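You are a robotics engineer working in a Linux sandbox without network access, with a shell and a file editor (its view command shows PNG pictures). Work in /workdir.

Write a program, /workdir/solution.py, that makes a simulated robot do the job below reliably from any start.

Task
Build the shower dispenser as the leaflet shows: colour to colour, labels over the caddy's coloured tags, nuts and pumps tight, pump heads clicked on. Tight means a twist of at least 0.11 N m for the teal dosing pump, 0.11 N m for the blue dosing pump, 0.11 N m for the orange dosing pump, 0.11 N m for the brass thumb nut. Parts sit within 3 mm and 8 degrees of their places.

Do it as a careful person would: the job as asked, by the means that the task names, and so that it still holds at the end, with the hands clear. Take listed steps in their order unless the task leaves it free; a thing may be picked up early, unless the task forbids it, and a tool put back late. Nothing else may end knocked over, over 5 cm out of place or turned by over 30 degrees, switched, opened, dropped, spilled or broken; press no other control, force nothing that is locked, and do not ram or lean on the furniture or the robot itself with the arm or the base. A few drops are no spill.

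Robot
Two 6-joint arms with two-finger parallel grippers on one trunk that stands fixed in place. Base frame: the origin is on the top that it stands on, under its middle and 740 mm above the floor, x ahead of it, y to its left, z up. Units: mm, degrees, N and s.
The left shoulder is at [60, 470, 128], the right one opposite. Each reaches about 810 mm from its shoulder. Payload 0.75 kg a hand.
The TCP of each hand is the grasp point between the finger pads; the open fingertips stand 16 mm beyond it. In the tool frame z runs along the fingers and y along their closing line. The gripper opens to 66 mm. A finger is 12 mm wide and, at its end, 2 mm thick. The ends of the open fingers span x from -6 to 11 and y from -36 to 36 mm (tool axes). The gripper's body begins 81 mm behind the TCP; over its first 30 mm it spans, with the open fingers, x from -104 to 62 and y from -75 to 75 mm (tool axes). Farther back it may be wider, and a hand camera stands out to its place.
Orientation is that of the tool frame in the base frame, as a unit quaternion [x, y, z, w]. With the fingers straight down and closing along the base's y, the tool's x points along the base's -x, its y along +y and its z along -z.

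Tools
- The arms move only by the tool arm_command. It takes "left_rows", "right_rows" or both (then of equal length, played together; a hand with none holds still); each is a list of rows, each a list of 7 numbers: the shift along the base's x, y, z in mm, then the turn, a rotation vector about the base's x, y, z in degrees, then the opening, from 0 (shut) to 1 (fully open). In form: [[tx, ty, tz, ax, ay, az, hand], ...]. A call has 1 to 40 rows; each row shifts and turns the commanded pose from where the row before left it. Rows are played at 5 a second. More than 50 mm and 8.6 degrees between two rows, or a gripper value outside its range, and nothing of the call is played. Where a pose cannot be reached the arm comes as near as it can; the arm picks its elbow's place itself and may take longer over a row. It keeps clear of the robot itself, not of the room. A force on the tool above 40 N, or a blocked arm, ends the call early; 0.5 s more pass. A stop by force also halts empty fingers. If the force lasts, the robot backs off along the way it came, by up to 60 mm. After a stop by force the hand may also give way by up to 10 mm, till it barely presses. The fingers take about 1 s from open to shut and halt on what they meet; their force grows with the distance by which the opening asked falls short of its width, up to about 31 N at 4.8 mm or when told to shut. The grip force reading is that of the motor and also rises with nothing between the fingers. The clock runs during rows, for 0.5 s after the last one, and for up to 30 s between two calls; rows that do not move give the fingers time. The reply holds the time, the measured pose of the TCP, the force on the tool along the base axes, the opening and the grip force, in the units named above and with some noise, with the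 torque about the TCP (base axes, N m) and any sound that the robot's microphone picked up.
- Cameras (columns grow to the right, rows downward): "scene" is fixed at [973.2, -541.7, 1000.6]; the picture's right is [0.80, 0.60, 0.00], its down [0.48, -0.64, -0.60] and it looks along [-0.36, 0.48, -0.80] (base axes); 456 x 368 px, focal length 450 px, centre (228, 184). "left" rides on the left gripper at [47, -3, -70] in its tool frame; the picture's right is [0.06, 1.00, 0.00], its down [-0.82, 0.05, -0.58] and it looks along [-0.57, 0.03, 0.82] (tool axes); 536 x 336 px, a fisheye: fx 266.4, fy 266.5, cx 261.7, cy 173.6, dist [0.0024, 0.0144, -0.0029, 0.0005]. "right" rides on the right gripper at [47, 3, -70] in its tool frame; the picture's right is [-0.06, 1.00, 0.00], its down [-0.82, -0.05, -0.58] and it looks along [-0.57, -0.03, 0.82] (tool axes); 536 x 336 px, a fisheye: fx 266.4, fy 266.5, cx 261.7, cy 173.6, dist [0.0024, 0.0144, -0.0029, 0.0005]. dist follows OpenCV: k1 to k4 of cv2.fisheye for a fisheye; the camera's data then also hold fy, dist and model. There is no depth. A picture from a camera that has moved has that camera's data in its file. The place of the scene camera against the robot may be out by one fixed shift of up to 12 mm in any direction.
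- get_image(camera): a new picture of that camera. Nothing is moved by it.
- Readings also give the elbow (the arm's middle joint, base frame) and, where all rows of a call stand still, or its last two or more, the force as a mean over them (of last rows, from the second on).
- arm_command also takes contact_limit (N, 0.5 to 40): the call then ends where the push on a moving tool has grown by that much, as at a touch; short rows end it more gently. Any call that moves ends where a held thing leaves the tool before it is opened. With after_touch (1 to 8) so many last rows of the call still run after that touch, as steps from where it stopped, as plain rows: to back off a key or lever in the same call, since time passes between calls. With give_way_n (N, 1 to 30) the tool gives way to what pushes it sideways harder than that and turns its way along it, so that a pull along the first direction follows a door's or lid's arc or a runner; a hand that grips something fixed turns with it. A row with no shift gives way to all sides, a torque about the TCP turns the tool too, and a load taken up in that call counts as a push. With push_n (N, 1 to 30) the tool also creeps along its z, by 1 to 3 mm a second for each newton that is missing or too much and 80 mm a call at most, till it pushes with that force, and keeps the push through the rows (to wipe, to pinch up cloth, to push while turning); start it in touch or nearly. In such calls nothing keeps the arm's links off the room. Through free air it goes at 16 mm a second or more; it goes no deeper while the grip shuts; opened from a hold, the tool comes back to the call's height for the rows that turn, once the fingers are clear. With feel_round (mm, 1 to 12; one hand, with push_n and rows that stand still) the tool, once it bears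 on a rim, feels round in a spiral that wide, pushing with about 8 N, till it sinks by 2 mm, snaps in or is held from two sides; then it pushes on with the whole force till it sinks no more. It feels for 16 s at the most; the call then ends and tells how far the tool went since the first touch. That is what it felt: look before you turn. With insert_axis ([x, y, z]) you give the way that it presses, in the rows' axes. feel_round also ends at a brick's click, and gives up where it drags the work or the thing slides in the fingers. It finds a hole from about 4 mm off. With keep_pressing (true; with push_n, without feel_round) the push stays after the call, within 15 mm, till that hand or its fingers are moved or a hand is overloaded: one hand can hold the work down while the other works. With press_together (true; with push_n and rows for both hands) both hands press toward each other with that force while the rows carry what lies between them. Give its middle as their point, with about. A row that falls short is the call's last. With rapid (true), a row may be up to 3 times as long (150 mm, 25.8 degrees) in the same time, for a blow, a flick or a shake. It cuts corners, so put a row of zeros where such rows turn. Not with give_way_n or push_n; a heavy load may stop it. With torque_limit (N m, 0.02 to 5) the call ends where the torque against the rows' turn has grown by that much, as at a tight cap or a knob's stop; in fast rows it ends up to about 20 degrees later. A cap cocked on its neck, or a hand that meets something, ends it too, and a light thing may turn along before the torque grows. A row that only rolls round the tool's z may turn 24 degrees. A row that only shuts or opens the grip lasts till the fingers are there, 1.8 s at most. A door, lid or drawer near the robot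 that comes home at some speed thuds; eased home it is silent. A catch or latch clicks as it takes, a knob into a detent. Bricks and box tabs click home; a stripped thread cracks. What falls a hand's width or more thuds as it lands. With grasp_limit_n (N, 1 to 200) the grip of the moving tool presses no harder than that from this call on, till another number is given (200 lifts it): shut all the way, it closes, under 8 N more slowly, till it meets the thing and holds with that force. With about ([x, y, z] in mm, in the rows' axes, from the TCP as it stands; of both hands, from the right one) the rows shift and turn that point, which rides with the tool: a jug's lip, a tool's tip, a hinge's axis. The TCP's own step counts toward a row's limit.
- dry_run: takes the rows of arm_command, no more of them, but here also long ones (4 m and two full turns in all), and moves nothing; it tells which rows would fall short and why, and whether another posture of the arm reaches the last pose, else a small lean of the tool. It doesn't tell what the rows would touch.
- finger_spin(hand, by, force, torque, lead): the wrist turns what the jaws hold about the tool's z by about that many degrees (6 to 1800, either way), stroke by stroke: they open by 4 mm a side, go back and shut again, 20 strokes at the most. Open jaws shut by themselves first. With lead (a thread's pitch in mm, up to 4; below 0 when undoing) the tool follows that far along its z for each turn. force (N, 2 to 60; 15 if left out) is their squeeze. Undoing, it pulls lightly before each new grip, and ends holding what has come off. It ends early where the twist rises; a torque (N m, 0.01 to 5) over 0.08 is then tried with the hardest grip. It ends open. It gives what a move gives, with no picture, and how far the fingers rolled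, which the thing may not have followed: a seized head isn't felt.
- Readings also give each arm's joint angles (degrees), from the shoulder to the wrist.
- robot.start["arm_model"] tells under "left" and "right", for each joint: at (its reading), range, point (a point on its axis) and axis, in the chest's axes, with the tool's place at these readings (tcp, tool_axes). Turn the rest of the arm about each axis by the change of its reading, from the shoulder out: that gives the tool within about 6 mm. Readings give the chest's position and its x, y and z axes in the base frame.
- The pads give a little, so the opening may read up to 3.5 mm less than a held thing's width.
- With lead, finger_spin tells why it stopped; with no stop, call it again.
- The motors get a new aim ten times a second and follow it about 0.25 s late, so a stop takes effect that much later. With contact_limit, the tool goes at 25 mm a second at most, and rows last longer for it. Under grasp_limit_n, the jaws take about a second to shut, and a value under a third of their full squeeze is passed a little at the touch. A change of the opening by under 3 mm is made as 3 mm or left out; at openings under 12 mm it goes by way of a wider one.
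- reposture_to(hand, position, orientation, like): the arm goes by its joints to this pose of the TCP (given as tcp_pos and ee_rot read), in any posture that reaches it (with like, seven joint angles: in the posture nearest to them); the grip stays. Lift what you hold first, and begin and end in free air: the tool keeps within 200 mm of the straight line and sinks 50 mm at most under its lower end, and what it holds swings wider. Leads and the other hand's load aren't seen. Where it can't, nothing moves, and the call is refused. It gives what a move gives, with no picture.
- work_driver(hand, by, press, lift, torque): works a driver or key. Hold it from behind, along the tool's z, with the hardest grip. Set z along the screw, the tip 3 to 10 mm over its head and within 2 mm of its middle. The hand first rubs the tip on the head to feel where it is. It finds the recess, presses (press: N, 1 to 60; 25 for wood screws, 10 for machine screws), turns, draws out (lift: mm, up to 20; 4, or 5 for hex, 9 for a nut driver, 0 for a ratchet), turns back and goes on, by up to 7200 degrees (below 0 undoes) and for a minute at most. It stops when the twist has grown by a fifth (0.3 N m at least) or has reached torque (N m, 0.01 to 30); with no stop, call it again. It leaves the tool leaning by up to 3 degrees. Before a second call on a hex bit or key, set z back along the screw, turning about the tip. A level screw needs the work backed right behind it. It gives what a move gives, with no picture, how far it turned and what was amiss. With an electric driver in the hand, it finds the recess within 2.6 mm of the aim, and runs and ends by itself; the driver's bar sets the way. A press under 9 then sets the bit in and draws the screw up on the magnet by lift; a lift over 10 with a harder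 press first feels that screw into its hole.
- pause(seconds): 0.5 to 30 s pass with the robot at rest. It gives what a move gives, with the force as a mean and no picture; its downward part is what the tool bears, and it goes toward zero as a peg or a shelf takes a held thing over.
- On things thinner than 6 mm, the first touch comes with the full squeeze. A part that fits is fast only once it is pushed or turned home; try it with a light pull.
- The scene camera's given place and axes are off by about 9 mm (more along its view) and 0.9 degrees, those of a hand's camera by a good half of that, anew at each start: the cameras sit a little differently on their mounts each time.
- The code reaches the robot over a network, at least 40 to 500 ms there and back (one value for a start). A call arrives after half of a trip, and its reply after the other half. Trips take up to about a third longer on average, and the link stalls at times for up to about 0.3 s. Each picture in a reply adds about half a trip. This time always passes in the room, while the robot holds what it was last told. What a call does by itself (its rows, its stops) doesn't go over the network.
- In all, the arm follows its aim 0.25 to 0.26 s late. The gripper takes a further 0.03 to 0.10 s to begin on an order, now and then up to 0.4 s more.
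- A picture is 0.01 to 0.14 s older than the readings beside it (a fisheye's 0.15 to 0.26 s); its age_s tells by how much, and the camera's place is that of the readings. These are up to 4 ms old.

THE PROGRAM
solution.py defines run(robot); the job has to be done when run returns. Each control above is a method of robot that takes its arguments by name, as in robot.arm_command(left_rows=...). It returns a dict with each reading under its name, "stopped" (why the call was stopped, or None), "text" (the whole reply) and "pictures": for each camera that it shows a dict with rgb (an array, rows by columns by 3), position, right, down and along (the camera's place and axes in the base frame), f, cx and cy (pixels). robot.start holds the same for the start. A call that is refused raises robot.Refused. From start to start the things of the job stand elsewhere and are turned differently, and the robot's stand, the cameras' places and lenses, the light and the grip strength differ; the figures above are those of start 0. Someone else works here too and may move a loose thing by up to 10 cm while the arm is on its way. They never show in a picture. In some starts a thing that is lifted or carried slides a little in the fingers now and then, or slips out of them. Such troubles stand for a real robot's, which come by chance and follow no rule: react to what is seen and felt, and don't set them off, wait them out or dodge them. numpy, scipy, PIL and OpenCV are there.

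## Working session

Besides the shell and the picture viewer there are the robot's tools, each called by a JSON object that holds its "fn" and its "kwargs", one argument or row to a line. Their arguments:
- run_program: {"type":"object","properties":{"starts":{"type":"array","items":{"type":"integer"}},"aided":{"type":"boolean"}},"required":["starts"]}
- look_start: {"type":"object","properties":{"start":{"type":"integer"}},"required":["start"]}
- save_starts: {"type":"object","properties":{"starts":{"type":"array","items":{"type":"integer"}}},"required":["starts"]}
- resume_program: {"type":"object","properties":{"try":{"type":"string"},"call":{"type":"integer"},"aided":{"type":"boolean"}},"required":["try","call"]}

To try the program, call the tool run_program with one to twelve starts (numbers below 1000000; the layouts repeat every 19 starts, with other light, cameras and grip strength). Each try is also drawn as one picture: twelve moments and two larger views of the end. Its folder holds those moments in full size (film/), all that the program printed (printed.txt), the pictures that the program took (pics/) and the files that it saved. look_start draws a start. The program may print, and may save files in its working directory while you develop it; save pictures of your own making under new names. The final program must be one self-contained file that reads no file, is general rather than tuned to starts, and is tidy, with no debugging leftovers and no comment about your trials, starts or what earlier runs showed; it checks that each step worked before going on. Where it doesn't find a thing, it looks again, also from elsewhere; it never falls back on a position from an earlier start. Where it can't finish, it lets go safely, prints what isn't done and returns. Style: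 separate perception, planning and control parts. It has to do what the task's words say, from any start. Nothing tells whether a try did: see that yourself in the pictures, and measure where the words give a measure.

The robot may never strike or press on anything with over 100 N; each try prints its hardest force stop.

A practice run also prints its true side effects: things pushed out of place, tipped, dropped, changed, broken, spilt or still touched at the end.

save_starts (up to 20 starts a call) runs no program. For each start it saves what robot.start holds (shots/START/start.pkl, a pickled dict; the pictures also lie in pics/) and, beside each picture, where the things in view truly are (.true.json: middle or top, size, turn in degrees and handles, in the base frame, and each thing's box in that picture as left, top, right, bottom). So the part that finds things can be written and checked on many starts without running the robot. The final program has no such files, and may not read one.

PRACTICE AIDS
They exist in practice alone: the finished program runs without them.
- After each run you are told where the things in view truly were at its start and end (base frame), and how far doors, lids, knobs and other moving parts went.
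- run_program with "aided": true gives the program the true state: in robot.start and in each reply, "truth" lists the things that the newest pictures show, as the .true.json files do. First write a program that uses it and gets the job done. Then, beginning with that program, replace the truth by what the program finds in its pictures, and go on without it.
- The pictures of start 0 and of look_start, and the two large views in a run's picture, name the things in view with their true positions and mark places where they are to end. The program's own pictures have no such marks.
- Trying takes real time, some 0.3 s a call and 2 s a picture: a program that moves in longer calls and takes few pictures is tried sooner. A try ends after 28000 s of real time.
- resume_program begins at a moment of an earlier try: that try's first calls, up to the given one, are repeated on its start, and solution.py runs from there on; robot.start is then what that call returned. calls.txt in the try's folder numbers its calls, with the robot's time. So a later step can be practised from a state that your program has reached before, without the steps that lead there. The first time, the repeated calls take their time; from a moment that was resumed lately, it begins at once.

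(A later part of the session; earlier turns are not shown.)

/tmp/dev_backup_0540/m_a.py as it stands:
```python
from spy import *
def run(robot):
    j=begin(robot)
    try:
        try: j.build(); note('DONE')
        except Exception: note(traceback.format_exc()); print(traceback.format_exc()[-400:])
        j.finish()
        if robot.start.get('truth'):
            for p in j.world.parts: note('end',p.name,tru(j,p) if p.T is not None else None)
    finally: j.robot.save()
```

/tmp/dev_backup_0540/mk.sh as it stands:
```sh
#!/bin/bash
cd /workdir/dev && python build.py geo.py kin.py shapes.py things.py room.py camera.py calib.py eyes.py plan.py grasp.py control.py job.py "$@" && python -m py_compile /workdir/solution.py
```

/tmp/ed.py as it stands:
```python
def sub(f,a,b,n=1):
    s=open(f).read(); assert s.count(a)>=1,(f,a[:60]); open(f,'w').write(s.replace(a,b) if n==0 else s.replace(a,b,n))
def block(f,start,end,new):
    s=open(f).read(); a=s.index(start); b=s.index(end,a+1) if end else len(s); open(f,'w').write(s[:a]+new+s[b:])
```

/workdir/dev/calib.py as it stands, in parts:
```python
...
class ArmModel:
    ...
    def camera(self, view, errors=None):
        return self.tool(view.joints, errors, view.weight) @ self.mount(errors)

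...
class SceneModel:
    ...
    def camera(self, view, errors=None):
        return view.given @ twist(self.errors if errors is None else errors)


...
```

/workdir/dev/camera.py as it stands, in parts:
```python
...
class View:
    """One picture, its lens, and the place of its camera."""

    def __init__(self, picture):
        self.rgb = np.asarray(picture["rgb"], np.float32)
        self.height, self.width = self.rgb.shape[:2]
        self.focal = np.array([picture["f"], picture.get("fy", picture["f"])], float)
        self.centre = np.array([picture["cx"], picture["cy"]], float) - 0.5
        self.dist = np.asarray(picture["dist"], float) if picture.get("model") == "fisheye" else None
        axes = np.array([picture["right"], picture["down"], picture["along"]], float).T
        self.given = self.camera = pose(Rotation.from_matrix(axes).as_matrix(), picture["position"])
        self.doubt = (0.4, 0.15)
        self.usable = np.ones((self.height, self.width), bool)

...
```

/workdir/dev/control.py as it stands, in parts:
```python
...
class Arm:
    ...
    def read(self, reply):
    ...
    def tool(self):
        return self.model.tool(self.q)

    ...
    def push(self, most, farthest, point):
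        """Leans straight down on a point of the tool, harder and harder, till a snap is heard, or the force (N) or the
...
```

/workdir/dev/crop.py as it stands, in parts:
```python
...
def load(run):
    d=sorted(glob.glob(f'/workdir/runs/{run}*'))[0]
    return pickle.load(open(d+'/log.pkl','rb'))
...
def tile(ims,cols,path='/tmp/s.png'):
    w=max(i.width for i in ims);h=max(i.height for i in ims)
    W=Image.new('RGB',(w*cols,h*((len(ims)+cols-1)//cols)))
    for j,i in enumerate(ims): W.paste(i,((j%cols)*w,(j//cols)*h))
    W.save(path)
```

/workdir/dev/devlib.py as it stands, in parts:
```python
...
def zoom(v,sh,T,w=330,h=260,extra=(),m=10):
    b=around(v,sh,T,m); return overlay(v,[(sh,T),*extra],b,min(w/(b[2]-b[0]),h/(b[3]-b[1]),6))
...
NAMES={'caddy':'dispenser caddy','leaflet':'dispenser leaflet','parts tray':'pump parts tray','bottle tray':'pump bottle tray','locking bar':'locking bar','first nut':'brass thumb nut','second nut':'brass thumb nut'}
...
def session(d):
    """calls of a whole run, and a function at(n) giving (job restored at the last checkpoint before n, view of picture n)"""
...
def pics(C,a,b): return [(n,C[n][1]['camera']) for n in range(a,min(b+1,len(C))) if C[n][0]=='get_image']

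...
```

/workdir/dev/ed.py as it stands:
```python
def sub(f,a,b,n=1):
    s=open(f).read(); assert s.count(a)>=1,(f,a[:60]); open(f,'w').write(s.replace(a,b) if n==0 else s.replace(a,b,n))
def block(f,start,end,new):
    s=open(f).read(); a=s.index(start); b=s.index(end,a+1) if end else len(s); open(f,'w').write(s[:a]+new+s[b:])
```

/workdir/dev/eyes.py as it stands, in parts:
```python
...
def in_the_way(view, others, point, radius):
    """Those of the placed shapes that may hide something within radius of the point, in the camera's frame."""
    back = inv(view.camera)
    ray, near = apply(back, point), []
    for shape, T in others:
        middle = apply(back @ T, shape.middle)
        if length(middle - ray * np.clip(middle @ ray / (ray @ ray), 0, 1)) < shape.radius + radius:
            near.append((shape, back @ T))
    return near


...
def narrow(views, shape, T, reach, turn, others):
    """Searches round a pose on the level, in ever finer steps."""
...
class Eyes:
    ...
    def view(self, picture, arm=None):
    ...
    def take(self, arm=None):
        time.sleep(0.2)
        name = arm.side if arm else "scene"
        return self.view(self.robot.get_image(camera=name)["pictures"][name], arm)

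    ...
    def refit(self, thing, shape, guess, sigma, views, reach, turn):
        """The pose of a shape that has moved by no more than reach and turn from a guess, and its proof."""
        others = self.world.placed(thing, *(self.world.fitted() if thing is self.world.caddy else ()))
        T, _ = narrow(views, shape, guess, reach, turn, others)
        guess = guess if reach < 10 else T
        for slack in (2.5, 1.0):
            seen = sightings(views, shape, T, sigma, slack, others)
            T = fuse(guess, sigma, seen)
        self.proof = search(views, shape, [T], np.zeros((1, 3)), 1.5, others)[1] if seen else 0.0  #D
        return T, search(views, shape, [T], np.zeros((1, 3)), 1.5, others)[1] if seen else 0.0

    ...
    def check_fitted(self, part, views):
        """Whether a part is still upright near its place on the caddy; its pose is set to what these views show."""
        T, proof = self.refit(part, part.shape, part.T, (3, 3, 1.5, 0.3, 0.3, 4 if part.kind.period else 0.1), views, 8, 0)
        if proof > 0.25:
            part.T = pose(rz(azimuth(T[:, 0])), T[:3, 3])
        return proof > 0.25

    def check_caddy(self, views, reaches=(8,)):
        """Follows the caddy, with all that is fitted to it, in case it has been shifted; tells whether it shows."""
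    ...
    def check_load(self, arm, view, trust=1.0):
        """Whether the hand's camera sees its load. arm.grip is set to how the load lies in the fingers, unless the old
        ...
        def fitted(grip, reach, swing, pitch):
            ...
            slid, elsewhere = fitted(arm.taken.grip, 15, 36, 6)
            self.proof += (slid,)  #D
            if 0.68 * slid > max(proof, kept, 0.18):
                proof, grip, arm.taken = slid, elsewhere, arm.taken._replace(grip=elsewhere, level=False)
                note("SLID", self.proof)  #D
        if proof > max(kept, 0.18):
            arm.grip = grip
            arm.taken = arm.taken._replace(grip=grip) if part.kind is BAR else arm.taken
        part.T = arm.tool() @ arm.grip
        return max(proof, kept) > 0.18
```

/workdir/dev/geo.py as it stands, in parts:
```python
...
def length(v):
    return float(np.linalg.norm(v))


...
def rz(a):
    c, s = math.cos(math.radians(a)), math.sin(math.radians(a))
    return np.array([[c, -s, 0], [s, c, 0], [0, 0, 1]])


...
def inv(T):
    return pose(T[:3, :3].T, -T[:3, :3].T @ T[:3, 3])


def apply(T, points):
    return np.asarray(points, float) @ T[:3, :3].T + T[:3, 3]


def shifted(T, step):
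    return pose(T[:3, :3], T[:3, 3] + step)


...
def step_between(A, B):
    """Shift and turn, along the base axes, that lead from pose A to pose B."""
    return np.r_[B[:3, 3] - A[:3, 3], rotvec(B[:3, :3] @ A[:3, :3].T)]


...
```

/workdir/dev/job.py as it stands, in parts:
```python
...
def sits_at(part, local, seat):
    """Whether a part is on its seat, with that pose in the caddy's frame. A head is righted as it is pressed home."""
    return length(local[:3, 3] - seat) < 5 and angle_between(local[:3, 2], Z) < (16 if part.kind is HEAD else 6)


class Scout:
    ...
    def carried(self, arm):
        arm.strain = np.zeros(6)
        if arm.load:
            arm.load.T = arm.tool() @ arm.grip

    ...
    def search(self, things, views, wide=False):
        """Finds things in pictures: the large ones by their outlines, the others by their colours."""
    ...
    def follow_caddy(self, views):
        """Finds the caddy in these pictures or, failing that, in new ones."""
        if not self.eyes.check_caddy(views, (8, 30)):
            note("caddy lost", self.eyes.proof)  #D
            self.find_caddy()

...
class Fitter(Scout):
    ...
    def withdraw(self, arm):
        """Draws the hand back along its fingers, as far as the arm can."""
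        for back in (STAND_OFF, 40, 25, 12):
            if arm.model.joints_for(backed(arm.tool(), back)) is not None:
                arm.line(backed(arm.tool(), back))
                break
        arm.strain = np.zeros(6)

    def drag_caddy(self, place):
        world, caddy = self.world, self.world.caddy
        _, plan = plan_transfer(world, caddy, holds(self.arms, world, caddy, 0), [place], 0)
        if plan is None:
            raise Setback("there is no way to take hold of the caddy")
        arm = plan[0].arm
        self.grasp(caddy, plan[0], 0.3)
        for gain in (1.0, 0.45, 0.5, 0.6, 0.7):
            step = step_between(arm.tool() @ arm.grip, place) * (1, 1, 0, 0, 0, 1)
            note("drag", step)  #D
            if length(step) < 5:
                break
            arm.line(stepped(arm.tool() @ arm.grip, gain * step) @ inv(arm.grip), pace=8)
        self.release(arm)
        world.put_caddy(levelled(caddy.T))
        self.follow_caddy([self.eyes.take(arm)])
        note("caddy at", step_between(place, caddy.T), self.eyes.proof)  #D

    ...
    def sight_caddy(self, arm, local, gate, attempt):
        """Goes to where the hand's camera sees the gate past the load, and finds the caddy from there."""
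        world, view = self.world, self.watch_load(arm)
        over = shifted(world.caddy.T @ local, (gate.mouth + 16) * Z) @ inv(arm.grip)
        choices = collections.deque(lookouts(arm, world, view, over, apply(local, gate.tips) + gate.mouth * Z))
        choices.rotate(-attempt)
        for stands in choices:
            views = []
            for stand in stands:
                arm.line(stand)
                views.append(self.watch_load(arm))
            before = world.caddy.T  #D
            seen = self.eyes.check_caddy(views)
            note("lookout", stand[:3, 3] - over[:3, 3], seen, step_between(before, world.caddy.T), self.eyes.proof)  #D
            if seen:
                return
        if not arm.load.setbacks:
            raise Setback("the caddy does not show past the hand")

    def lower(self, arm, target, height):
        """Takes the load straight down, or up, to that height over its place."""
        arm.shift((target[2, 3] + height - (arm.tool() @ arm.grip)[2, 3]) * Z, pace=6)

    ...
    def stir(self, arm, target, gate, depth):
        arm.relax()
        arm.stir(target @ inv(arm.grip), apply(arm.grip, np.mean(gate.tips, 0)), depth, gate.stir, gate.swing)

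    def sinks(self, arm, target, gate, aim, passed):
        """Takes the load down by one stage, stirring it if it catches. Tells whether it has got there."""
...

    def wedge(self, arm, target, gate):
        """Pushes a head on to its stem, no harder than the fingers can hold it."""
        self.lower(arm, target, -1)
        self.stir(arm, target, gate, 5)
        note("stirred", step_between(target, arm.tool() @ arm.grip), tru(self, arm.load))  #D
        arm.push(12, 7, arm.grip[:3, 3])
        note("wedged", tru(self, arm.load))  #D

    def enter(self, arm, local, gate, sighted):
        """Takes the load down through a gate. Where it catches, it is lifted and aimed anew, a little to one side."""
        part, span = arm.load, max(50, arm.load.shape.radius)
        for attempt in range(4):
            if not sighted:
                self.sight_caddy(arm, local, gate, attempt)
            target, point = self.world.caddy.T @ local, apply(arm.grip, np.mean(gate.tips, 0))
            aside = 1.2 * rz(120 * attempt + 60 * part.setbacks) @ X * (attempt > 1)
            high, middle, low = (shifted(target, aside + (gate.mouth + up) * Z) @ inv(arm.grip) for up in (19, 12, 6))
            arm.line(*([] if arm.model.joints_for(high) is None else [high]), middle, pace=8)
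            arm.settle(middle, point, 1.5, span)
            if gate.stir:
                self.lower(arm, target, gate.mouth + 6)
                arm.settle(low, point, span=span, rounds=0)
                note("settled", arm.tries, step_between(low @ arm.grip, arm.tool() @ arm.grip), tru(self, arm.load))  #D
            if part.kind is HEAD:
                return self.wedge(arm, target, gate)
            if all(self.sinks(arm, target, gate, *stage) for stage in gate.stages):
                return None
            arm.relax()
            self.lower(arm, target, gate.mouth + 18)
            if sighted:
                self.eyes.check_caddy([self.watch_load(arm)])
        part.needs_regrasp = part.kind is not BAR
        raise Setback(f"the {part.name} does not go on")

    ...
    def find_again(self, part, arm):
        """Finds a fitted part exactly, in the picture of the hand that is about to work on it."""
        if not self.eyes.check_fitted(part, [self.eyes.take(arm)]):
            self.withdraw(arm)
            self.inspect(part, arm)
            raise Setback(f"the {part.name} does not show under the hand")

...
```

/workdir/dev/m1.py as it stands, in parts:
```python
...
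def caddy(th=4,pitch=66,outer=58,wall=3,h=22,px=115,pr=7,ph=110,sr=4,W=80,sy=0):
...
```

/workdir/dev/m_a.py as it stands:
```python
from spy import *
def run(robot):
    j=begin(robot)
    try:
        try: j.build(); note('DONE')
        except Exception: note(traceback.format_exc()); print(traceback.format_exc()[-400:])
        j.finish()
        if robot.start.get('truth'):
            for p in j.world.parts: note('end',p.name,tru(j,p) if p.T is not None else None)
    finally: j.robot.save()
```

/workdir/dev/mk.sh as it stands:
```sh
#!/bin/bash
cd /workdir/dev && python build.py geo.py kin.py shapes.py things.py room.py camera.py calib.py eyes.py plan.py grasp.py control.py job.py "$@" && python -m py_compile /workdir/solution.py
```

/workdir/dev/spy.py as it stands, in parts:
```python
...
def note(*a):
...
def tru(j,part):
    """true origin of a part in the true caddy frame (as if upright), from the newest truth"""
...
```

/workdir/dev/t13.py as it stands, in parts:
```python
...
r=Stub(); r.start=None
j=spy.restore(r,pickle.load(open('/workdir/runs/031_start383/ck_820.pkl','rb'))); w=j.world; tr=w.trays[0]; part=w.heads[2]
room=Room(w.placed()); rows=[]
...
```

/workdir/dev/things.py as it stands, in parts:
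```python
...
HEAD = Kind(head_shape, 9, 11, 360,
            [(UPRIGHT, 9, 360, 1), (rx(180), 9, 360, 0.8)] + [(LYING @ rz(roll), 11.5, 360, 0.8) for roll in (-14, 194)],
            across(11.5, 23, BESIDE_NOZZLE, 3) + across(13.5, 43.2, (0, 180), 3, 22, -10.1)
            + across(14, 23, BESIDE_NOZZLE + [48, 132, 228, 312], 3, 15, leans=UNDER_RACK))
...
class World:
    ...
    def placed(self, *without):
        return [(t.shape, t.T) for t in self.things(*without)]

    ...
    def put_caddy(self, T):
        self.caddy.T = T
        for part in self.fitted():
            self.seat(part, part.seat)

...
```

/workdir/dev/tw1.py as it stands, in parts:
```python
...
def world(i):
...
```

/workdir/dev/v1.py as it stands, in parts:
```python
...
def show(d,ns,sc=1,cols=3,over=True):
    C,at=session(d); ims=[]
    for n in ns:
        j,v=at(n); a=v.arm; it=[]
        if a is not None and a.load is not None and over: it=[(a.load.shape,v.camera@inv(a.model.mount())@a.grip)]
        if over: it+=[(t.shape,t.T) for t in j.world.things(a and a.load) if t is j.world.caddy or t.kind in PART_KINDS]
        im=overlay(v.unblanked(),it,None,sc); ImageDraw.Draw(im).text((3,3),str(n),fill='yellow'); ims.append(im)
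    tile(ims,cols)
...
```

```bash
cd /workdir/dev; python - <<'E'
from ed import *
sub('camera.py','''    """One picture, its lens, and the place of its camera."""''','''    """One picture, its lens, the place of its camera, and the placed shape of what its hand carried."""''')
sub('camera.py','        self.doubt = (0.4, 0.15)\n','        self.doubt, self.carried = (0.4, 0.15), []\n')
sub('eyes.py','''    for shape, T in others:
        middle = apply(back @ T, shape.middle)''','''    for shape, T in others + view.carried:
        middle = apply(back @ T, shape.middle)''')
sub('eyes.py','''        others = self.world.placed(thing, *(self.world.fitted() if thing is self.world.caddy else ()))
        T, _ = narrow(views, shape, guess, reach, turn, others)''','''        with_it = self.world.fitted() if thing is self.world.caddy else []
        others = self.world.placed(thing, *with_it, *[arm.load for arm in self.arms])
        T, _ = narrow(views, shape, guess, reach, turn, others)''')
sub('eyes.py','''        part.T = arm.tool() @ arm.grip
        return max(proof, kept) > 0.18''','''        part.T = arm.tool() @ arm.grip
        view.carried = [(part.shape, part.T)]
        return max(proof, kept) > 0.18''')
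sub('job.py','''        for stands in choices:
            views = []
            for stand in stands:''','''        views = []
        for stands in choices:
            for stand in stands:''')
E
cat > t17.py <<'E'
from devlib import *
import re,sys
rng=np.random.default_rng(0)
for d,ns in (('031_start389',(335,337,339)),('031_start383',(148,150,152)),('030_start13',(305,307)),('030_start30',(137,139)),('030_start30',(166,168))):
    C,at=session(d); j,_=at(ns[0]); w=j.world; T0=w.caddy.T; V=[]
    for n in ns:
        _,v=at(n,j); j.eyes.check_load(v.arm,v); V.append(v); out=[]
        for k in range(7):
            w.put_caddy(shifted(T0,(k>0)*rng.uniform(18,40)*rz(60*k)@X)); j.eyes.check_caddy(V); out.append(f'{j.eyes.proof:.2f}'+(str(step_between(T0,w.caddy.T)) if k==0 else ''))
        print(d[9:],n,v.arm.load.name[-6:],*out,flush=True)
E
python t17.py
```

```text
389 335 st nut 0.18[0. 0. 0. 0. 0. 0.] 0.00 0.00 0.07 0.00 0.00 0.00
389 337 st nut 0.29[ 0.2  0.8  0.6  0.1  0.7 -0.2] 0.00 0.14 0.00 0.18 0.00 0.00
389 339 st nut 0.40[-0.2  1.1  0.8  0.2  0.8 -0.3] 0.14 0.23 0.06 0.00 0.00 0.00
383 148 bottle 0.20[0. 0. 0. 0. 0. 0.] 0.00 0.00 0.00 0.00 0.00 -0.04
383 150 bottle 0.24[-0.3 -0.3 -0.3  0.1  0.3 -0. ] 0.00 0.00 0.00 0.00 0.00 0.00
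383 152 bottle 0.33[-0.3 -0.2 -0.3  0.2  0.3 -0. ] 0.00 0.00 0.00 0.00 0.00 0.00
13 305 nd nut 0.22[0. 0. 0. 0. 0. 0.] 0.00 0.00 0.00 0.00 0.00 0.00
13 307 nd nut 0.33[ 0.1  0.  -1.2  0.1 -0.  -0.1] 0.00 0.00 0.00 0.13 0.00 0.00
30 137 bottle 0.16[0. 0. 0. 0. 0. 0.] 0.00 0.00 0.00 0.00 0.00 0.00
30 139 bottle 0.30[-1.  -4.  -3.9  0.4  0.5 -0.8] 0.00 0.00 0.00 0.00 0.00 0.00
30 166 bottle 0.18[0. 0. 0. 0. 0. 0.] 0.00 0.00 0.00 0.00 0.00 0.00
30 168 bottle 0.29[0.7 2.2 3.1 0.  0.1 0.6] 0.00 0.00 0.00 0.00 0.00 0.00
```

```bash
cd /workdir/runs; python - <<'E'
import glob,re
for f in sorted(glob.glob('03[01]*/log.txt')):
    L=open(f).read().split('\n')
    for i,l in enumerate(L):
        if ' stirred ' in l:
            v=lambda s:[[float(x) for x in m.split()] for m in re.findall(r'\[([-\d. ]+)\]',s)]
            st=[x for x in L[i-3:i] if 'settled' in x][-1]
            print(f[9:12],'settled true',v(st)[1][:2],'| stir est',v(l)[0][:3],'true',v(l)[1],'| push',v(L[i+1])[1][2],'snap' in L[i+1],'| true',v(L[i+2])[0],'| insp',v(L[i+3])[0],v(L[i+3])[1],re.search(r'tilt \d+',L[i+3])[0])
E
```

```text
10/ settled true [-67.2, 0.0] | stir est [-0.4, 0.6, -1.5] true [-67.2, 0.0, 153.0] | push -2.5 False | true [-66.3, 0.1, 150.0] | insp [-64.7, 7.7, 161.2] [-66.3, 0.1, 150.0] tilt 2
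10/ settled true [-0.9, 1.1] | stir est [-0.9, 0.2, -1.6] true [-0.0, 2.2, 153.0] | push -4.3 False | true [0.2, 0.3, 150.0] | insp [1.1, -1.6, 158.0] [-0.8, 0.1, 150.0] tilt 2
10/ settled true [65.7, 0.2] | stir est [0.0, 0.5, 0.1] true [66.7, 0.4, 153.0] | push -5.8 True | true [65.7, 0.2, 147.0] | insp [66.7, -0.0, 147.0] [65.7, 0.2, 147.0] tilt 0
12/ settled true [-65.3, -0.4] | stir est [-0.6, -1.8, -2.0] true [-66.4, 0.5, 151.0] | push -4.5 True | true [-66.4, 0.5, 147.0] | insp [-68.3, 0.7, 149.3] [-65.4, 0.6, 147.0] tilt 2
12/ settled true [-0.2, 1.2] | stir est [-0.2, 0.3, -0.4] true [-0.1, 0.3, 153.0] | push -6.6 True | true [0.9, 0.3, 147.0] | insp [0.6, 1.2, 149.4] [0.9, 0.3, 147.0] tilt 0
12/ settled true [66.1, 0.0] | stir est [-0.5, -0.6, 0.0] true [65.1, 0.9, 153.0] | push -6.4 True | true [66.1, 0.0, 147.0] | insp [66.2, -0.1, 147.1] [66.1, 0.0, 147.0] tilt 1
13/ settled true [-67.1, -0.5] | stir est [-1.1, 0.8, -0.6] true [-66.3, 0.6, 153.0] | push -2.0 False | true [-66.3, 0.6, 151.0] | insp [-65.7, -1.4, 156.2] [-66.3, 0.6, 150.0] tilt 1
13/ settled true [-0.2, 0.1] | stir est [-1.0, 0.3, 0.1] true [0.6, 1.3, 152.0] | push -5.9 True | true [0.8, 0.3, 147.0] | insp [0.7, -2.3, 149.5] [-0.2, 0.1, 147.0] tilt 0
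13/ settled true [63.7, 0.2] | stir est [0.1, -1.4, 0.7] true [63.7, 0.2, 153.0] | push -4.5 False | true [64.7, 0.4, 148.0] | insp [62.4, 9.4, 161.8] [65.7, 0.6, 147.0] tilt 2
15/ settled true [-65.5, 1.6] | stir est [-1.1, 0.4, 0.8] true [-65.5, 1.6, 154.0] | push -7.8 True | true [-65.5, 1.6, 147.0] | insp [-66.3, -0.3, 147.1] [-65.3, -0.4, 147.0] tilt 1
15/ settled true [-0.0, -0.7] | stir est [-0.6, -0.0, -0.7] true [-0.1, 0.3, 152.0] | push -5.5 True | true [-0.1, 0.3, 147.0] | insp [-0.7, 0.5, 147.9] [-0.1, 0.3, 147.0] tilt 0
15/ settled true [67.3, -1.9] | stir est [-1.6, -0.6, -2.9] true [65.2, -1.1, 153.0] | push -2.5 False | true [65.2, -1.1, 150.0] | insp [66.9, -1.9, 152.3] [66.1, 0.0, 150.0] tilt 1
30/ settled true [-65.6, 1.7] | stir est [-1.2, 1.0, 0.3] true [-65.6, 1.7, 153.0] | push -3.8 False | true [-64.6, 1.8, 149.0] | insp [-66.3, 0.5, 149.0] [-65.5, 0.7, 148.0] tilt 1
30/ settled true [0.7, 0.3] | stir est [-0.2, 0.6, 0.1] true [0.7, 0.3, 153.0] | push -6.2 True | true [0.7, 0.3, 147.0] | insp [0.2, 0.1, 147.7] [0.7, 0.3, 147.0] tilt 0
30/ settled true [64.9, -0.2] | stir est [-0.7, -0.1, 0.4] true [64.9, -0.2, 152.0] | push -5.9 True | true [65.9, -0.1, 147.0] | insp [65.9, 0.4, 147.1] [65.9, -0.1, 147.0] tilt 1
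40/ settled true [-67.2, -0.5] | stir est [0.9, 0.4, 0.0] true [-67.2, -0.5, 153.0] | push -6.2 True | true [-64.2, 0.4, 147.0] | insp [-61.5, 4.3, 154.7] [-66.2, 0.5, 147.0] tilt 1
40/ settled true [-2.2, -1.7] | stir est [-1.1, 1.0, -1.1] true [0.8, 1.3, 153.0] | push -6.3 True | true [1.8, 0.3, 147.0] | insp [-0.0, 0.4, 147.1] [-0.2, 0.3, 147.0] tilt 0
40/ settled true [65.8, -0.9] | stir est [-0.3, 0.2, -0.2] true [65.8, -0.9, 152.0] | push -6.3 True | true [65.8, 0.1, 147.0] | insp [66.6, 0.7, 147.3] [65.8, -0.9, 147.0] tilt 0
7/l settled true [-65.5, 0.7] | stir est [-0.1, 0.0, -0.6] true [-66.5, 0.6, 153.0] | push -6.0 True | true [-65.5, 0.7, 147.0] | insp [-66.6, -0.2, 147.3] [-66.5, 0.6, 147.0] tilt 1
7/l settled true [-0.3, 0.3] | stir est [0.1, 0.9, -1.6] true [-0.3, 0.3, 152.0] | push -5.3 True | true [0.6, 1.3, 147.0] | insp [1.4, 1.3, 151.5] [-0.3, 0.3, 147.0] tilt 1
7/l settled true [65.8, 0.9] | stir est [-0.0, 0.3, -0.1] true [65.9, -0.1, 153.0] | push -2.2 False | true [65.9, -0.1, 150.0] | insp [70.7, 7.7, 157.2] [65.9, -0.1, 151.0] tilt 0
383 settled true [-66.4, 0.1] | stir est [-0.0, 0.6, -0.7] true [-66.4, 0.1, 152.0] | push -5.2 True | true [-65.4, 0.3, 147.0] | insp [-66.2, 1.4, 149.0] [-66.4, 0.1, 147.0] tilt 0
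383 settled true [-0.9, 0.9] | stir est [-0.6, 1.7, 4.0] true [1.1, 1.3, 156.0] | push -0.6 False | true [2.0, 1.5, 156.0] | insp [4.8, 2.4, 155.3] [4.0, 2.0, 156.0] tilt 10
383 settled true [0.1, 1.1] | stir est [-0.2, 1.1, -0.4] true [0.1, 1.1, 153.0] | push -6.6 True | true [0.3, 0.1, 147.0] | insp [0.1, -0.7, 145.6] [0.3, 0.1, 147.0] tilt 2
389 settled true [-67.2, -0.5] | stir est [0.6, 1.0, -1.2] true [-65.2, -0.6, 153.0] | push -5.8 True | true [-63.2, 0.4, 147.0] | insp [-65.9, 1.1, 151.2] [-66.2, 0.5, 147.0] tilt 0
389 settled true [-0.2, 0.3] | stir est [1.2, -0.3, 0.1] true [-1.2, -0.7, 153.0] | push -6.1 True | true [-0.2, 0.3, 147.0] | insp [-0.1, -0.2, 147.6] [-0.2, 0.3, 147.0] tilt 1
389 settled true [65.8, 0.1] | stir est [0.3, -0.3, -1.6] true [64.8, 0.2, 152.0] | push -5.4 True | true [65.8, 0.1, 147.0] | insp [66.9, -0.0, 146.6] [65.8, 0.1, 147.0] tilt 1
```

```bash
cd /workdir/dev; python - <<'E'
from ed import *
block('job.py','    def wedge(self','    def enter(self','''    def wedge(self, arm, target, gate, passed):
        """Stirs a head on its stem and, once it is down to that height, pushes it no harder than the fingers can hold
        it. Tells whether it got there."""
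        self.lower(arm, target, -1)
        for wider in (0, 1):
            self.stir(arm, target, gate._replace(stir=gate.stir + wider), 5)
            note("stirred", step_between(target, arm.tool() @ arm.grip), tru(self, arm.load))  #D
            if (arm.tool() @ arm.grip)[2, 3] < target[2, 3] + passed:
                arm.push(12, 7, arm.grip[:3, 3])
                note("wedged", tru(self, arm.load))  #D
                return True
        return False

''')
sub('job.py','''            if part.kind is HEAD:
                return self.wedge(arm, target, gate)
            if all(self.sinks(arm, target, gate, *stage) for stage in gate.stages):
                return None
''','''            if part.kind is HEAD:
                through = self.wedge(arm, target, gate, 2 + attempt)
            else:
                through = all(self.sinks(arm, target, gate, *stage) for stage in gate.stages)
            if through:
                return
''')
E
grep -n "def enter" -B3 -A3 job.py
cat > t18.py <<'E'
from devlib import *
import sys
ims=[]
for d in sys.argv[1:]:
    C,at=session(d)
    for line in open(f'/workdir/runs/{d}/log.txt'):
        first=' inspect ' in line and 'head 1' in line
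        if ' press ' in line or first:
            n=int(line.split()[0][1:]); n=[k for k,c in pics(C,n-12,n) if c!='scene'][-1]; j,v=at(n); w=j.world
            h=min((h for h in w.heads if h.seat is not None),key=lambda h:length(h.T[:2,3]-apply(v.arm.tool(),55*Z)[:2])); 
            t=[t for t in v.truth if t['name']==NAMES[h.name]][0]
            j.eyes.check_caddy([v]); pc=j.eyes.proof; j.eyes.check_fitted(h,[v]); e=(inv(w.caddy.T)@h.T)[:3,3]-h.seat*(1,1,0)
            print(d[9:],n,'insp' if first else 'press',round(pc,2),e,round(j.eyes.proof,2),t['centre'][2]-9)
            if length(e[:2])>4: ims.append(zoom(v,h.shape,h.T,m=30))
if ims: tile(ims,4)
E
python t18.py 030_start10 030_start13 030_start15 030_start7 030_start40
```

```text
486-                return True
487-        return False
488-
489:    def enter(self, arm, local, gate, sighted):
490-        """Takes the load down through a gate. Where it catches, it is lifted and aimed anew, a little to one side."""
491-        part, span = arm.load, max(50, arm.load.shape.radius)
492-        for attempt in range(4):
10 690 insp 0.42 [  2.1   7.1 161.1] 0.48 150.0
10 700 press 0.44 [ -0.2   0.9 153.7] 0.4 150.0
10 714 insp 0.44 [ -0.4   0.7 147.6] 0.39 147.0
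10 744 insp 0.44 [  1.   -1.5 157.9] 0.42 150.0
10 751 press 0.39 [  0.2   0.7 153.1] 0.4 150.0
10 766 insp 0.4 [ -0.1   0.5 147.1] 0.38 147.0
10 812 insp 0.39 [  0.  -0. 147.] 0.22 147.0
13 652 insp 0.52 [  0.8  -1.5 156.2] 0.49 150.0
13 656 press 0.38 [  0.4  -0.  152.4] 0.41 150.0
13 669 insp 0.38 [ -7.2   4.  151. ] 0.36 147.0
13 702 insp 0.49 [  0.4  -2.2 149.5] 0.33 147.0
13 730 insp 0.46 [ -3.8   9.5 162. ] 0.53 147.0
13 736 press 0.44 [  5.3   7.2 158.2] 0.53 147.0
13 755 insp 0.43 [ -1.   -0.6 150. ] 0.46 147.0
13 769 press 0.47 [  5.3   7.2 159.6] 0.55 147.0
13 786 insp 0.43 [  5.9   8.2 157.4] 0.46 147.0
13 800 press 0.45 [  5.5   7.2 159.1] 0.5 147.0
13 819 insp 0.43 [ -0.7  -0.1 150.4] 0.48 147.0
13 830 press 0.43 [  5.2   7.  160. ] 0.55 147.0
13 849 insp 0.45 [ -0.6  -0.1 150.9] 0.47 147.0
13 861 press 0.44 [  5.3   7.1 159.8] 0.5 147.0
13 878 insp 0.44 [ -0.6   0.1 151.1] 0.47 147.0
15 688 insp 0.43 [  0.2   0.1 147.2] 0.55 147.0
15 715 insp 0.47 [ -0.5   0.4 147.9] 0.38 147.0
15 742 insp 0.43 [  0.1  -1.5 152.3] 0.34 150.0
15 745 press 0.48 [  0.3   0.5 153.7] 0.45 150.0
15 756 insp 0.47 [  0.1   0.1 147.5] 0.44 147.0
7 631 insp 0.47 [  0.2  -0.2 147.2] 0.48 147.0
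7 662 insp 0.45 [  1.4   1.3 151.5] 0.55 147.0
7 690 insp 0.49 [  3.7   7.7 157.1] 0.45 151.0
7 696 press 0.42 [ -0.2  -0.1 152.9] 0.43 151.0
7 709 insp 0.47 [  5.3   6.  152. ] 0.43 147.0
40 687 insp 0.41 [  5.    4.2 154.6] 0.47 147.0
40 724 insp 0.39 [  0.    0.1 147. ] 0.4 147.0
40 766 insp 0.45 [ -0.    0.6 147.4] 0.43 147.0
```

View /tmp/s.png

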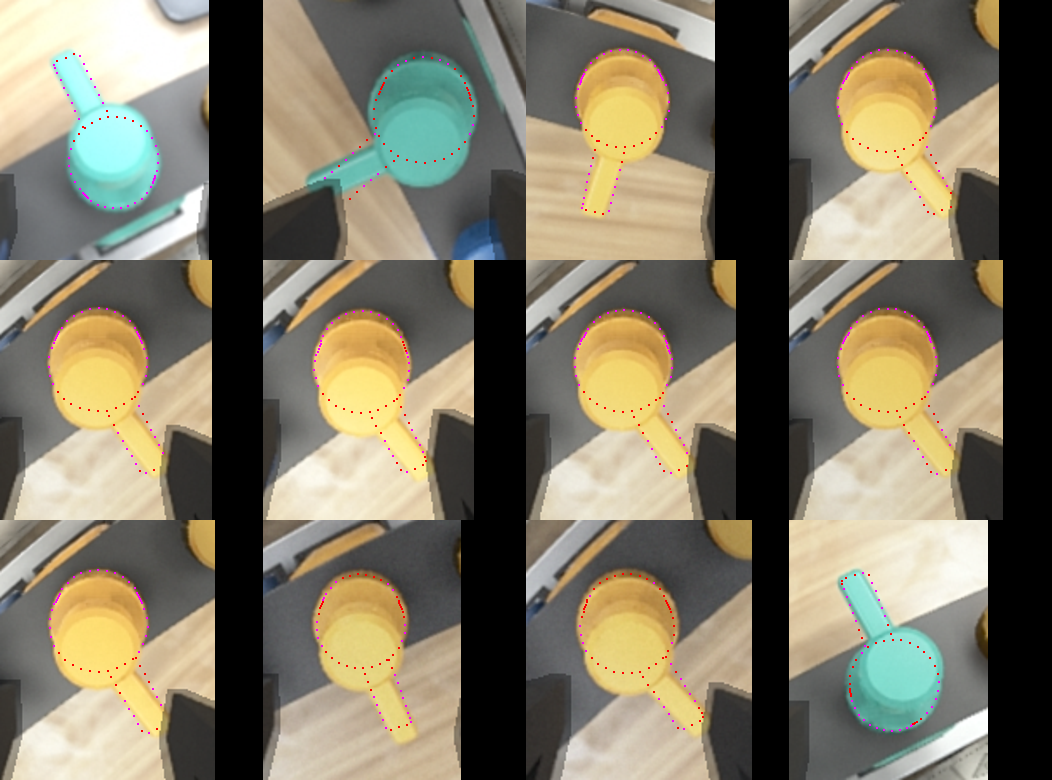

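```bash
cd /workdir/dev; python - <<'E'
from ed import *
sub('eyes.py','''        """Whether a part is still upright near its place on the caddy; its pose is set to what these views show."""
        T, proof = self.refit(part, part.shape, part.T, (3, 3, 1.5, 0.3, 0.3, 4 if part.kind.period else 0.1), views, 8, 0)
''','''        """Whether a part is still upright near its place on the caddy; its pose is set to what these views show. A head
        is sought only close by, lest its pump's collar be taken for it."""
        reach, shift = (1.5, (1, 1, 0.3)) if part.kind is HEAD else (8, (3, 3, 1.5))
        T, proof = self.refit(part, part.shape, part.T, (*shift, 0.3, 0.3, 4 if part.kind.period else 0.1), views, reach, 0)
''')
sub('job.py','''        if not self.eyes.check_fitted(part, [self.eyes.take(arm)]):
            self.withdraw(arm)''','''        views = [self.eyes.take(arm)]
        if part.kind is HEAD:
            self.eyes.check_caddy(views, (8, 30))
        if not self.eyes.check_fitted(part, views):
            self.withdraw(arm)''')
E
sed -i 's/round(j.eyes.proof,2),t\[/round(azimuth((inv(w.caddy.T)@h.T)[:,0])),round(j.eyes.proof,2),t[/; s/length(e\[:2\])>4/length(e[:2])>2.5 or j.eyes.proof<.27/' t18.py; python t18.py 030_start10 030_start13 030_start15 030_start7 030_start40 031_start383 031_start389 | paste - -
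```

```text
10 690 insp 0.42 [ -0.1   0.3 152.9] 0 0.36 150.0	10 700 press 0.44 [  0.    0.5 153. ] 0 0.41 150.0
10 714 insp 0.44 [ -0.1   0.4 147. ] 1 0.39 147.0	10 744 insp 0.44 [  0.1   0.2 152.8] -1 0.41 150.0
10 751 press 0.39 [  0.1   0.4 153. ] -1 0.41 150.0	10 766 insp 0.4 [ -0.    0.4 147. ] 0 0.38 147.0
10 812 insp 0.39 [  0.  -0. 147.] 0 0.23 147.0	13 652 insp 0.52 [  0.1   0.3 152.8] -1 0.49 150.0
13 656 press 0.38 [  0.2   0.  153. ] 0 0.4 150.0	13 669 insp 0.38 [ -0.2   0.1 147.1] 0 0.39 147.0
13 702 insp 0.49 [ -0.1  -0.2 147. ] 1 0.38 147.0	13 730 insp 0.46 [ -0.2   0.2 152.8] 0 0.36 147.0
13 736 press 0.44 [ -0.4   0.2 152.8] 0 0.39 147.0	13 755 insp 0.43 [ -0.3  -0.1 152.8] 0 0.44 147.0
13 769 press 0.47 [ -0.3   0.1 152.8] 0 0.42 147.0	13 786 insp 0.43 [ -0.2   0.1 152.8] 0 0.43 147.0
13 800 press 0.45 [ -0.1   0.3 152.8] 0 0.42 147.0	13 819 insp 0.43 [ -0.2   0.2 152.8] 0 0.45 147.0
13 830 press 0.43 [ -0.2   0.3 152.8] 0 0.42 147.0	13 849 insp 0.45 [ -0.2   0.2 152.9] 0 0.46 147.0
13 861 press 0.44 [ -0.    0.7 152.8] 0 0.44 147.0	13 878 insp 0.44 [ -0.2   0.2 152.9] 0 0.46 147.0
15 688 insp 0.43 [  0.1   0.  147. ] 0 0.56 147.0	15 715 insp 0.47 [ -0.3   0.3 147.1] -1 0.37 147.0
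15 742 insp 0.43 [  0.   -1.1 152.9] 0 0.35 150.0	15 745 press 0.48 [  0.1   0.2 153.1] 0 0.45 150.0
15 756 insp 0.47 [  0.  -0. 147.] 0 0.44 147.0	7 631 insp 0.47 [  0.2  -0.2 147. ] -1 0.48 147.0
7 662 insp 0.45 [  0.2   0.2 147. ] -3 0.33 147.0	7 690 insp 0.49 [ -0.   -0.3 152.8] 0 0.48 151.0
7 696 press 0.42 [ -0.2  -0.1 153. ] 0 0.43 151.0	7 709 insp 0.47 [ -0.1  -0.4 146.9] 0 0.45 147.0
40 687 insp 0.41 [  0.    0.1 147. ] 0 0.44 147.0	40 724 insp 0.39 [ -0.    0.1 147. ] 0 0.4 147.0
40 766 insp 0.45 [ -0.1   0.4 147.1] 0 0.42 147.0	383 684 insp 0.52 [ -0.1   0.5 147.1] 2 0.47 147.0
383 714 insp 0.42 [  0.   0. 153.] 0 0.0 156.0	383 720 press 0.38 [  0.   0. 153.] 0 0.01 156.0
383 737 insp 0.4 [  0.   0. 153.] 0 0.0 156.0	383 819 insp 0.53 [ -0.   -0.2 146.9] 0 0.46 147.0
389 815 insp 0.41 [  0.2   0.2 147. ] -3 0.33 147.0	389 845 insp 0.49 [  0.   -0.1 147.1] 0 0.46 147.0
389 891 insp 0.46 [  0.2   0.1 147. ] 0 0.41 147.0	
```

```bash
cd /workdir/dev; grep -h "caddy lost" ../runs/0[23]*/log.txt | head; python - <<'E'
from ed import *
sub('job.py','''        if part.kind is HEAD:
            self.eyes.check_caddy(views, (8, 30))
        if not self.eyes.check_fitted(part, views):
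''','''        anchored = part.kind is HEAD and self.eyes.check_caddy(views, (8, 30))
        if not (self.eyes.check_fitted(part, views) or anchored):
''')
sub('job.py','''        self.follow_caddy([self.eyes.take(arm)])
        stops, most''','''        self.eyes.check_caddy([self.eyes.take(arm)], (8, 30))
        stops, most''')
sub('job.py','(16 if part.kind is HEAD else 6)','(12 if part.kind is HEAD else 6)')
E
cat final.sh main.py head.txt; for d in ../runs/031_*; do echo ${d:11} $(grep -E "CHECKPOINT" $d/log.txt | tail -1); done; grep -h -E "relocate|SLID" ../runs/031_*/log.txt | cut -c1-150; ./lg 031_start388 383 413 170
```

```text
#!/bin/bash
cd /workdir/dev && ./mk.sh main.py && python strip.py && python -m py_compile /workdir/solution.py && cp /workdir/solution.py /workdir/dev/old/final_last.py && wc -l /workdir/solution.py
from job import *
def run(robot):
    job = Job(robot)
    try:
        job.attempt(job.build)
    finally:
        job.finish()
"""Builds the shower dispenser: bottles into the caddy, then the locking bar, its nuts, the pumps and their heads.

The file runs from models (geometry, kinematics, shapes) through perception, planning and control to the job itself.
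Things are found by fitting their shapes to the edges in the pictures, and arms and cameras are calibrated on the same
fits. Each step is checked; one that meets a setback is tried again after a new look.
"""

_start380 #231 CHECKPOINT locking bar t 641.80 cpu 213
_start381 #106 CHECKPOINT teal bottle t 298.90 cpu 60
_start383 #820 CHECKPOINT blue pump head t 1891.10 cpu 665
_start384 #277 CHECKPOINT first nut t 708.40 cpu 201
_start385 #319 CHECKPOINT first nut t 802.70 cpu 206
_start386 #345 CHECKPOINT first nut t 837.60 cpu 221
_start388 #383 CHECKPOINT second nut t 832.70 cpu 197
_start389 #892 CHECKPOINT orange pump head t 2121.70 cpu 649
_start394 #333 CHECKPOINT first nut t 882.50 cpu 218
_start396 #304 CHECKPOINT first nut t 686.60 cpu 214
_start397 #337 CHECKPOINT first nut t 721.00 cpu 213
_start398 #318 CHECKPOINT first nut t 726.80 cpu 207
#764 relocate orange pump head False 0.00 False False || true [426.0, 383.0, 13.0] yaw 133.0 tilt 0
#789 relocate orange pump head True 0.69 [420.9 375.4 12.8] [0.0 0.0 1.0] || true [426.0, 383.0, 13.0] yaw 133.0 tilt 0
#829 relocate orange pump head False 0.72 [420.6 374.9 12.9] [-0.0 0.0 1.0] || true [426.0, 383.0, 13.0] yaw 133.0 tilt 0
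#838 relocate orange pump head False 0.71 [420.7 375.0 12.9] [0.0 0.0 1.0] || true [426.0, 383.0, 13.0] yaw 133.0 tilt 0
#847 relocate orange pump head False 0.71 [420.3 374.9 12.8] [-0.0 0.0 1.0] || true [426.0, 383.0, 13.0] yaw 133.0 tilt 0
#856 relocate orange pump head False 0.71 [420.5 375.0 12.9] [-0.0 0.0 1.0] || true [426.0, 383.0, 13.0] yaw 133.0 tilt 0
#394 relocate teal pump False 0.54 [674.3 46.5 15.8] [-0.2 -1.0 0.0] || true [684.0, 80.0, 15.0] yaw 77.0 tilt 88
#149 SLID (0.26 0.40 0.67)
#383 inspect second nut 1 True [117.4 0.5 116.4] 0.00 0.71 || true [117.7   0.7 116. ] yaw 146 tilt 0 caddy [343.0, 29.0] 96.0
#383 CHECKPOINT second nut t 832.70 cpu 197
#383 plan teal pump 4 inf 51.73 None (left 18.60 [559.0 45.0])
#385 seen teal pump left False [0.0 0.0 0.0 0.0 0.0 0.0] 0.00
#385 SETBACK the teal pump is not where it was
#394 relocate teal pump False 0.54 [674.3 46.5 15.8] [-0.2 -1.0 0.0] || true [684.0, 80.0, 15.0] yaw 77.0 tilt 88
#394 plan blue pump 102 21.49 inf (left 32.40 [-0.9 0.0 -0.5]) None
#396 seen blue pump left True [-1.1 1.0 1.3 -0.6 -2.1 -0.2] 0.38
#398 arrived [0.1 0.1 -0.7 0.0 -0.1 0.2]
#399 gripped [1.2 -0.5 -0.4 -0.1 -0.1 -0.3] 29.90 32.40
#401 load True [-0.9 0.3 1.9 1.1 2.9 -1.4] (0.56 0.42) 29.90
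#401 plan blue pump 1 7.96 inf (left 31.40 [-0.8 0.0 -0.5]) None
#405 lookout [-16.2 -11.8 -0.0] True [1.0 1.5 0.1 0.1 0.0 -0.3] 0.44
#410 below? [55.5] 78 [0.9 0.0] 2.20 || true [ -1.    0.1 176.8] yaw -47 tilt 1 caddy [343.0, 29.0] 96.0
#413 settled 0 [0.4 0.0 0.1 -0.1 0.1 -0.4] || true [ -1.    0.1 135.8] yaw -47 tilt 0 caddy [343.0, 29.0] 96.0
```

```bash
cd /workdir/dev && ./mk.sh spy.py m_a.py && python names.py ../solution.py | grep -v unused
```

```text
unknown self attrs set()
```

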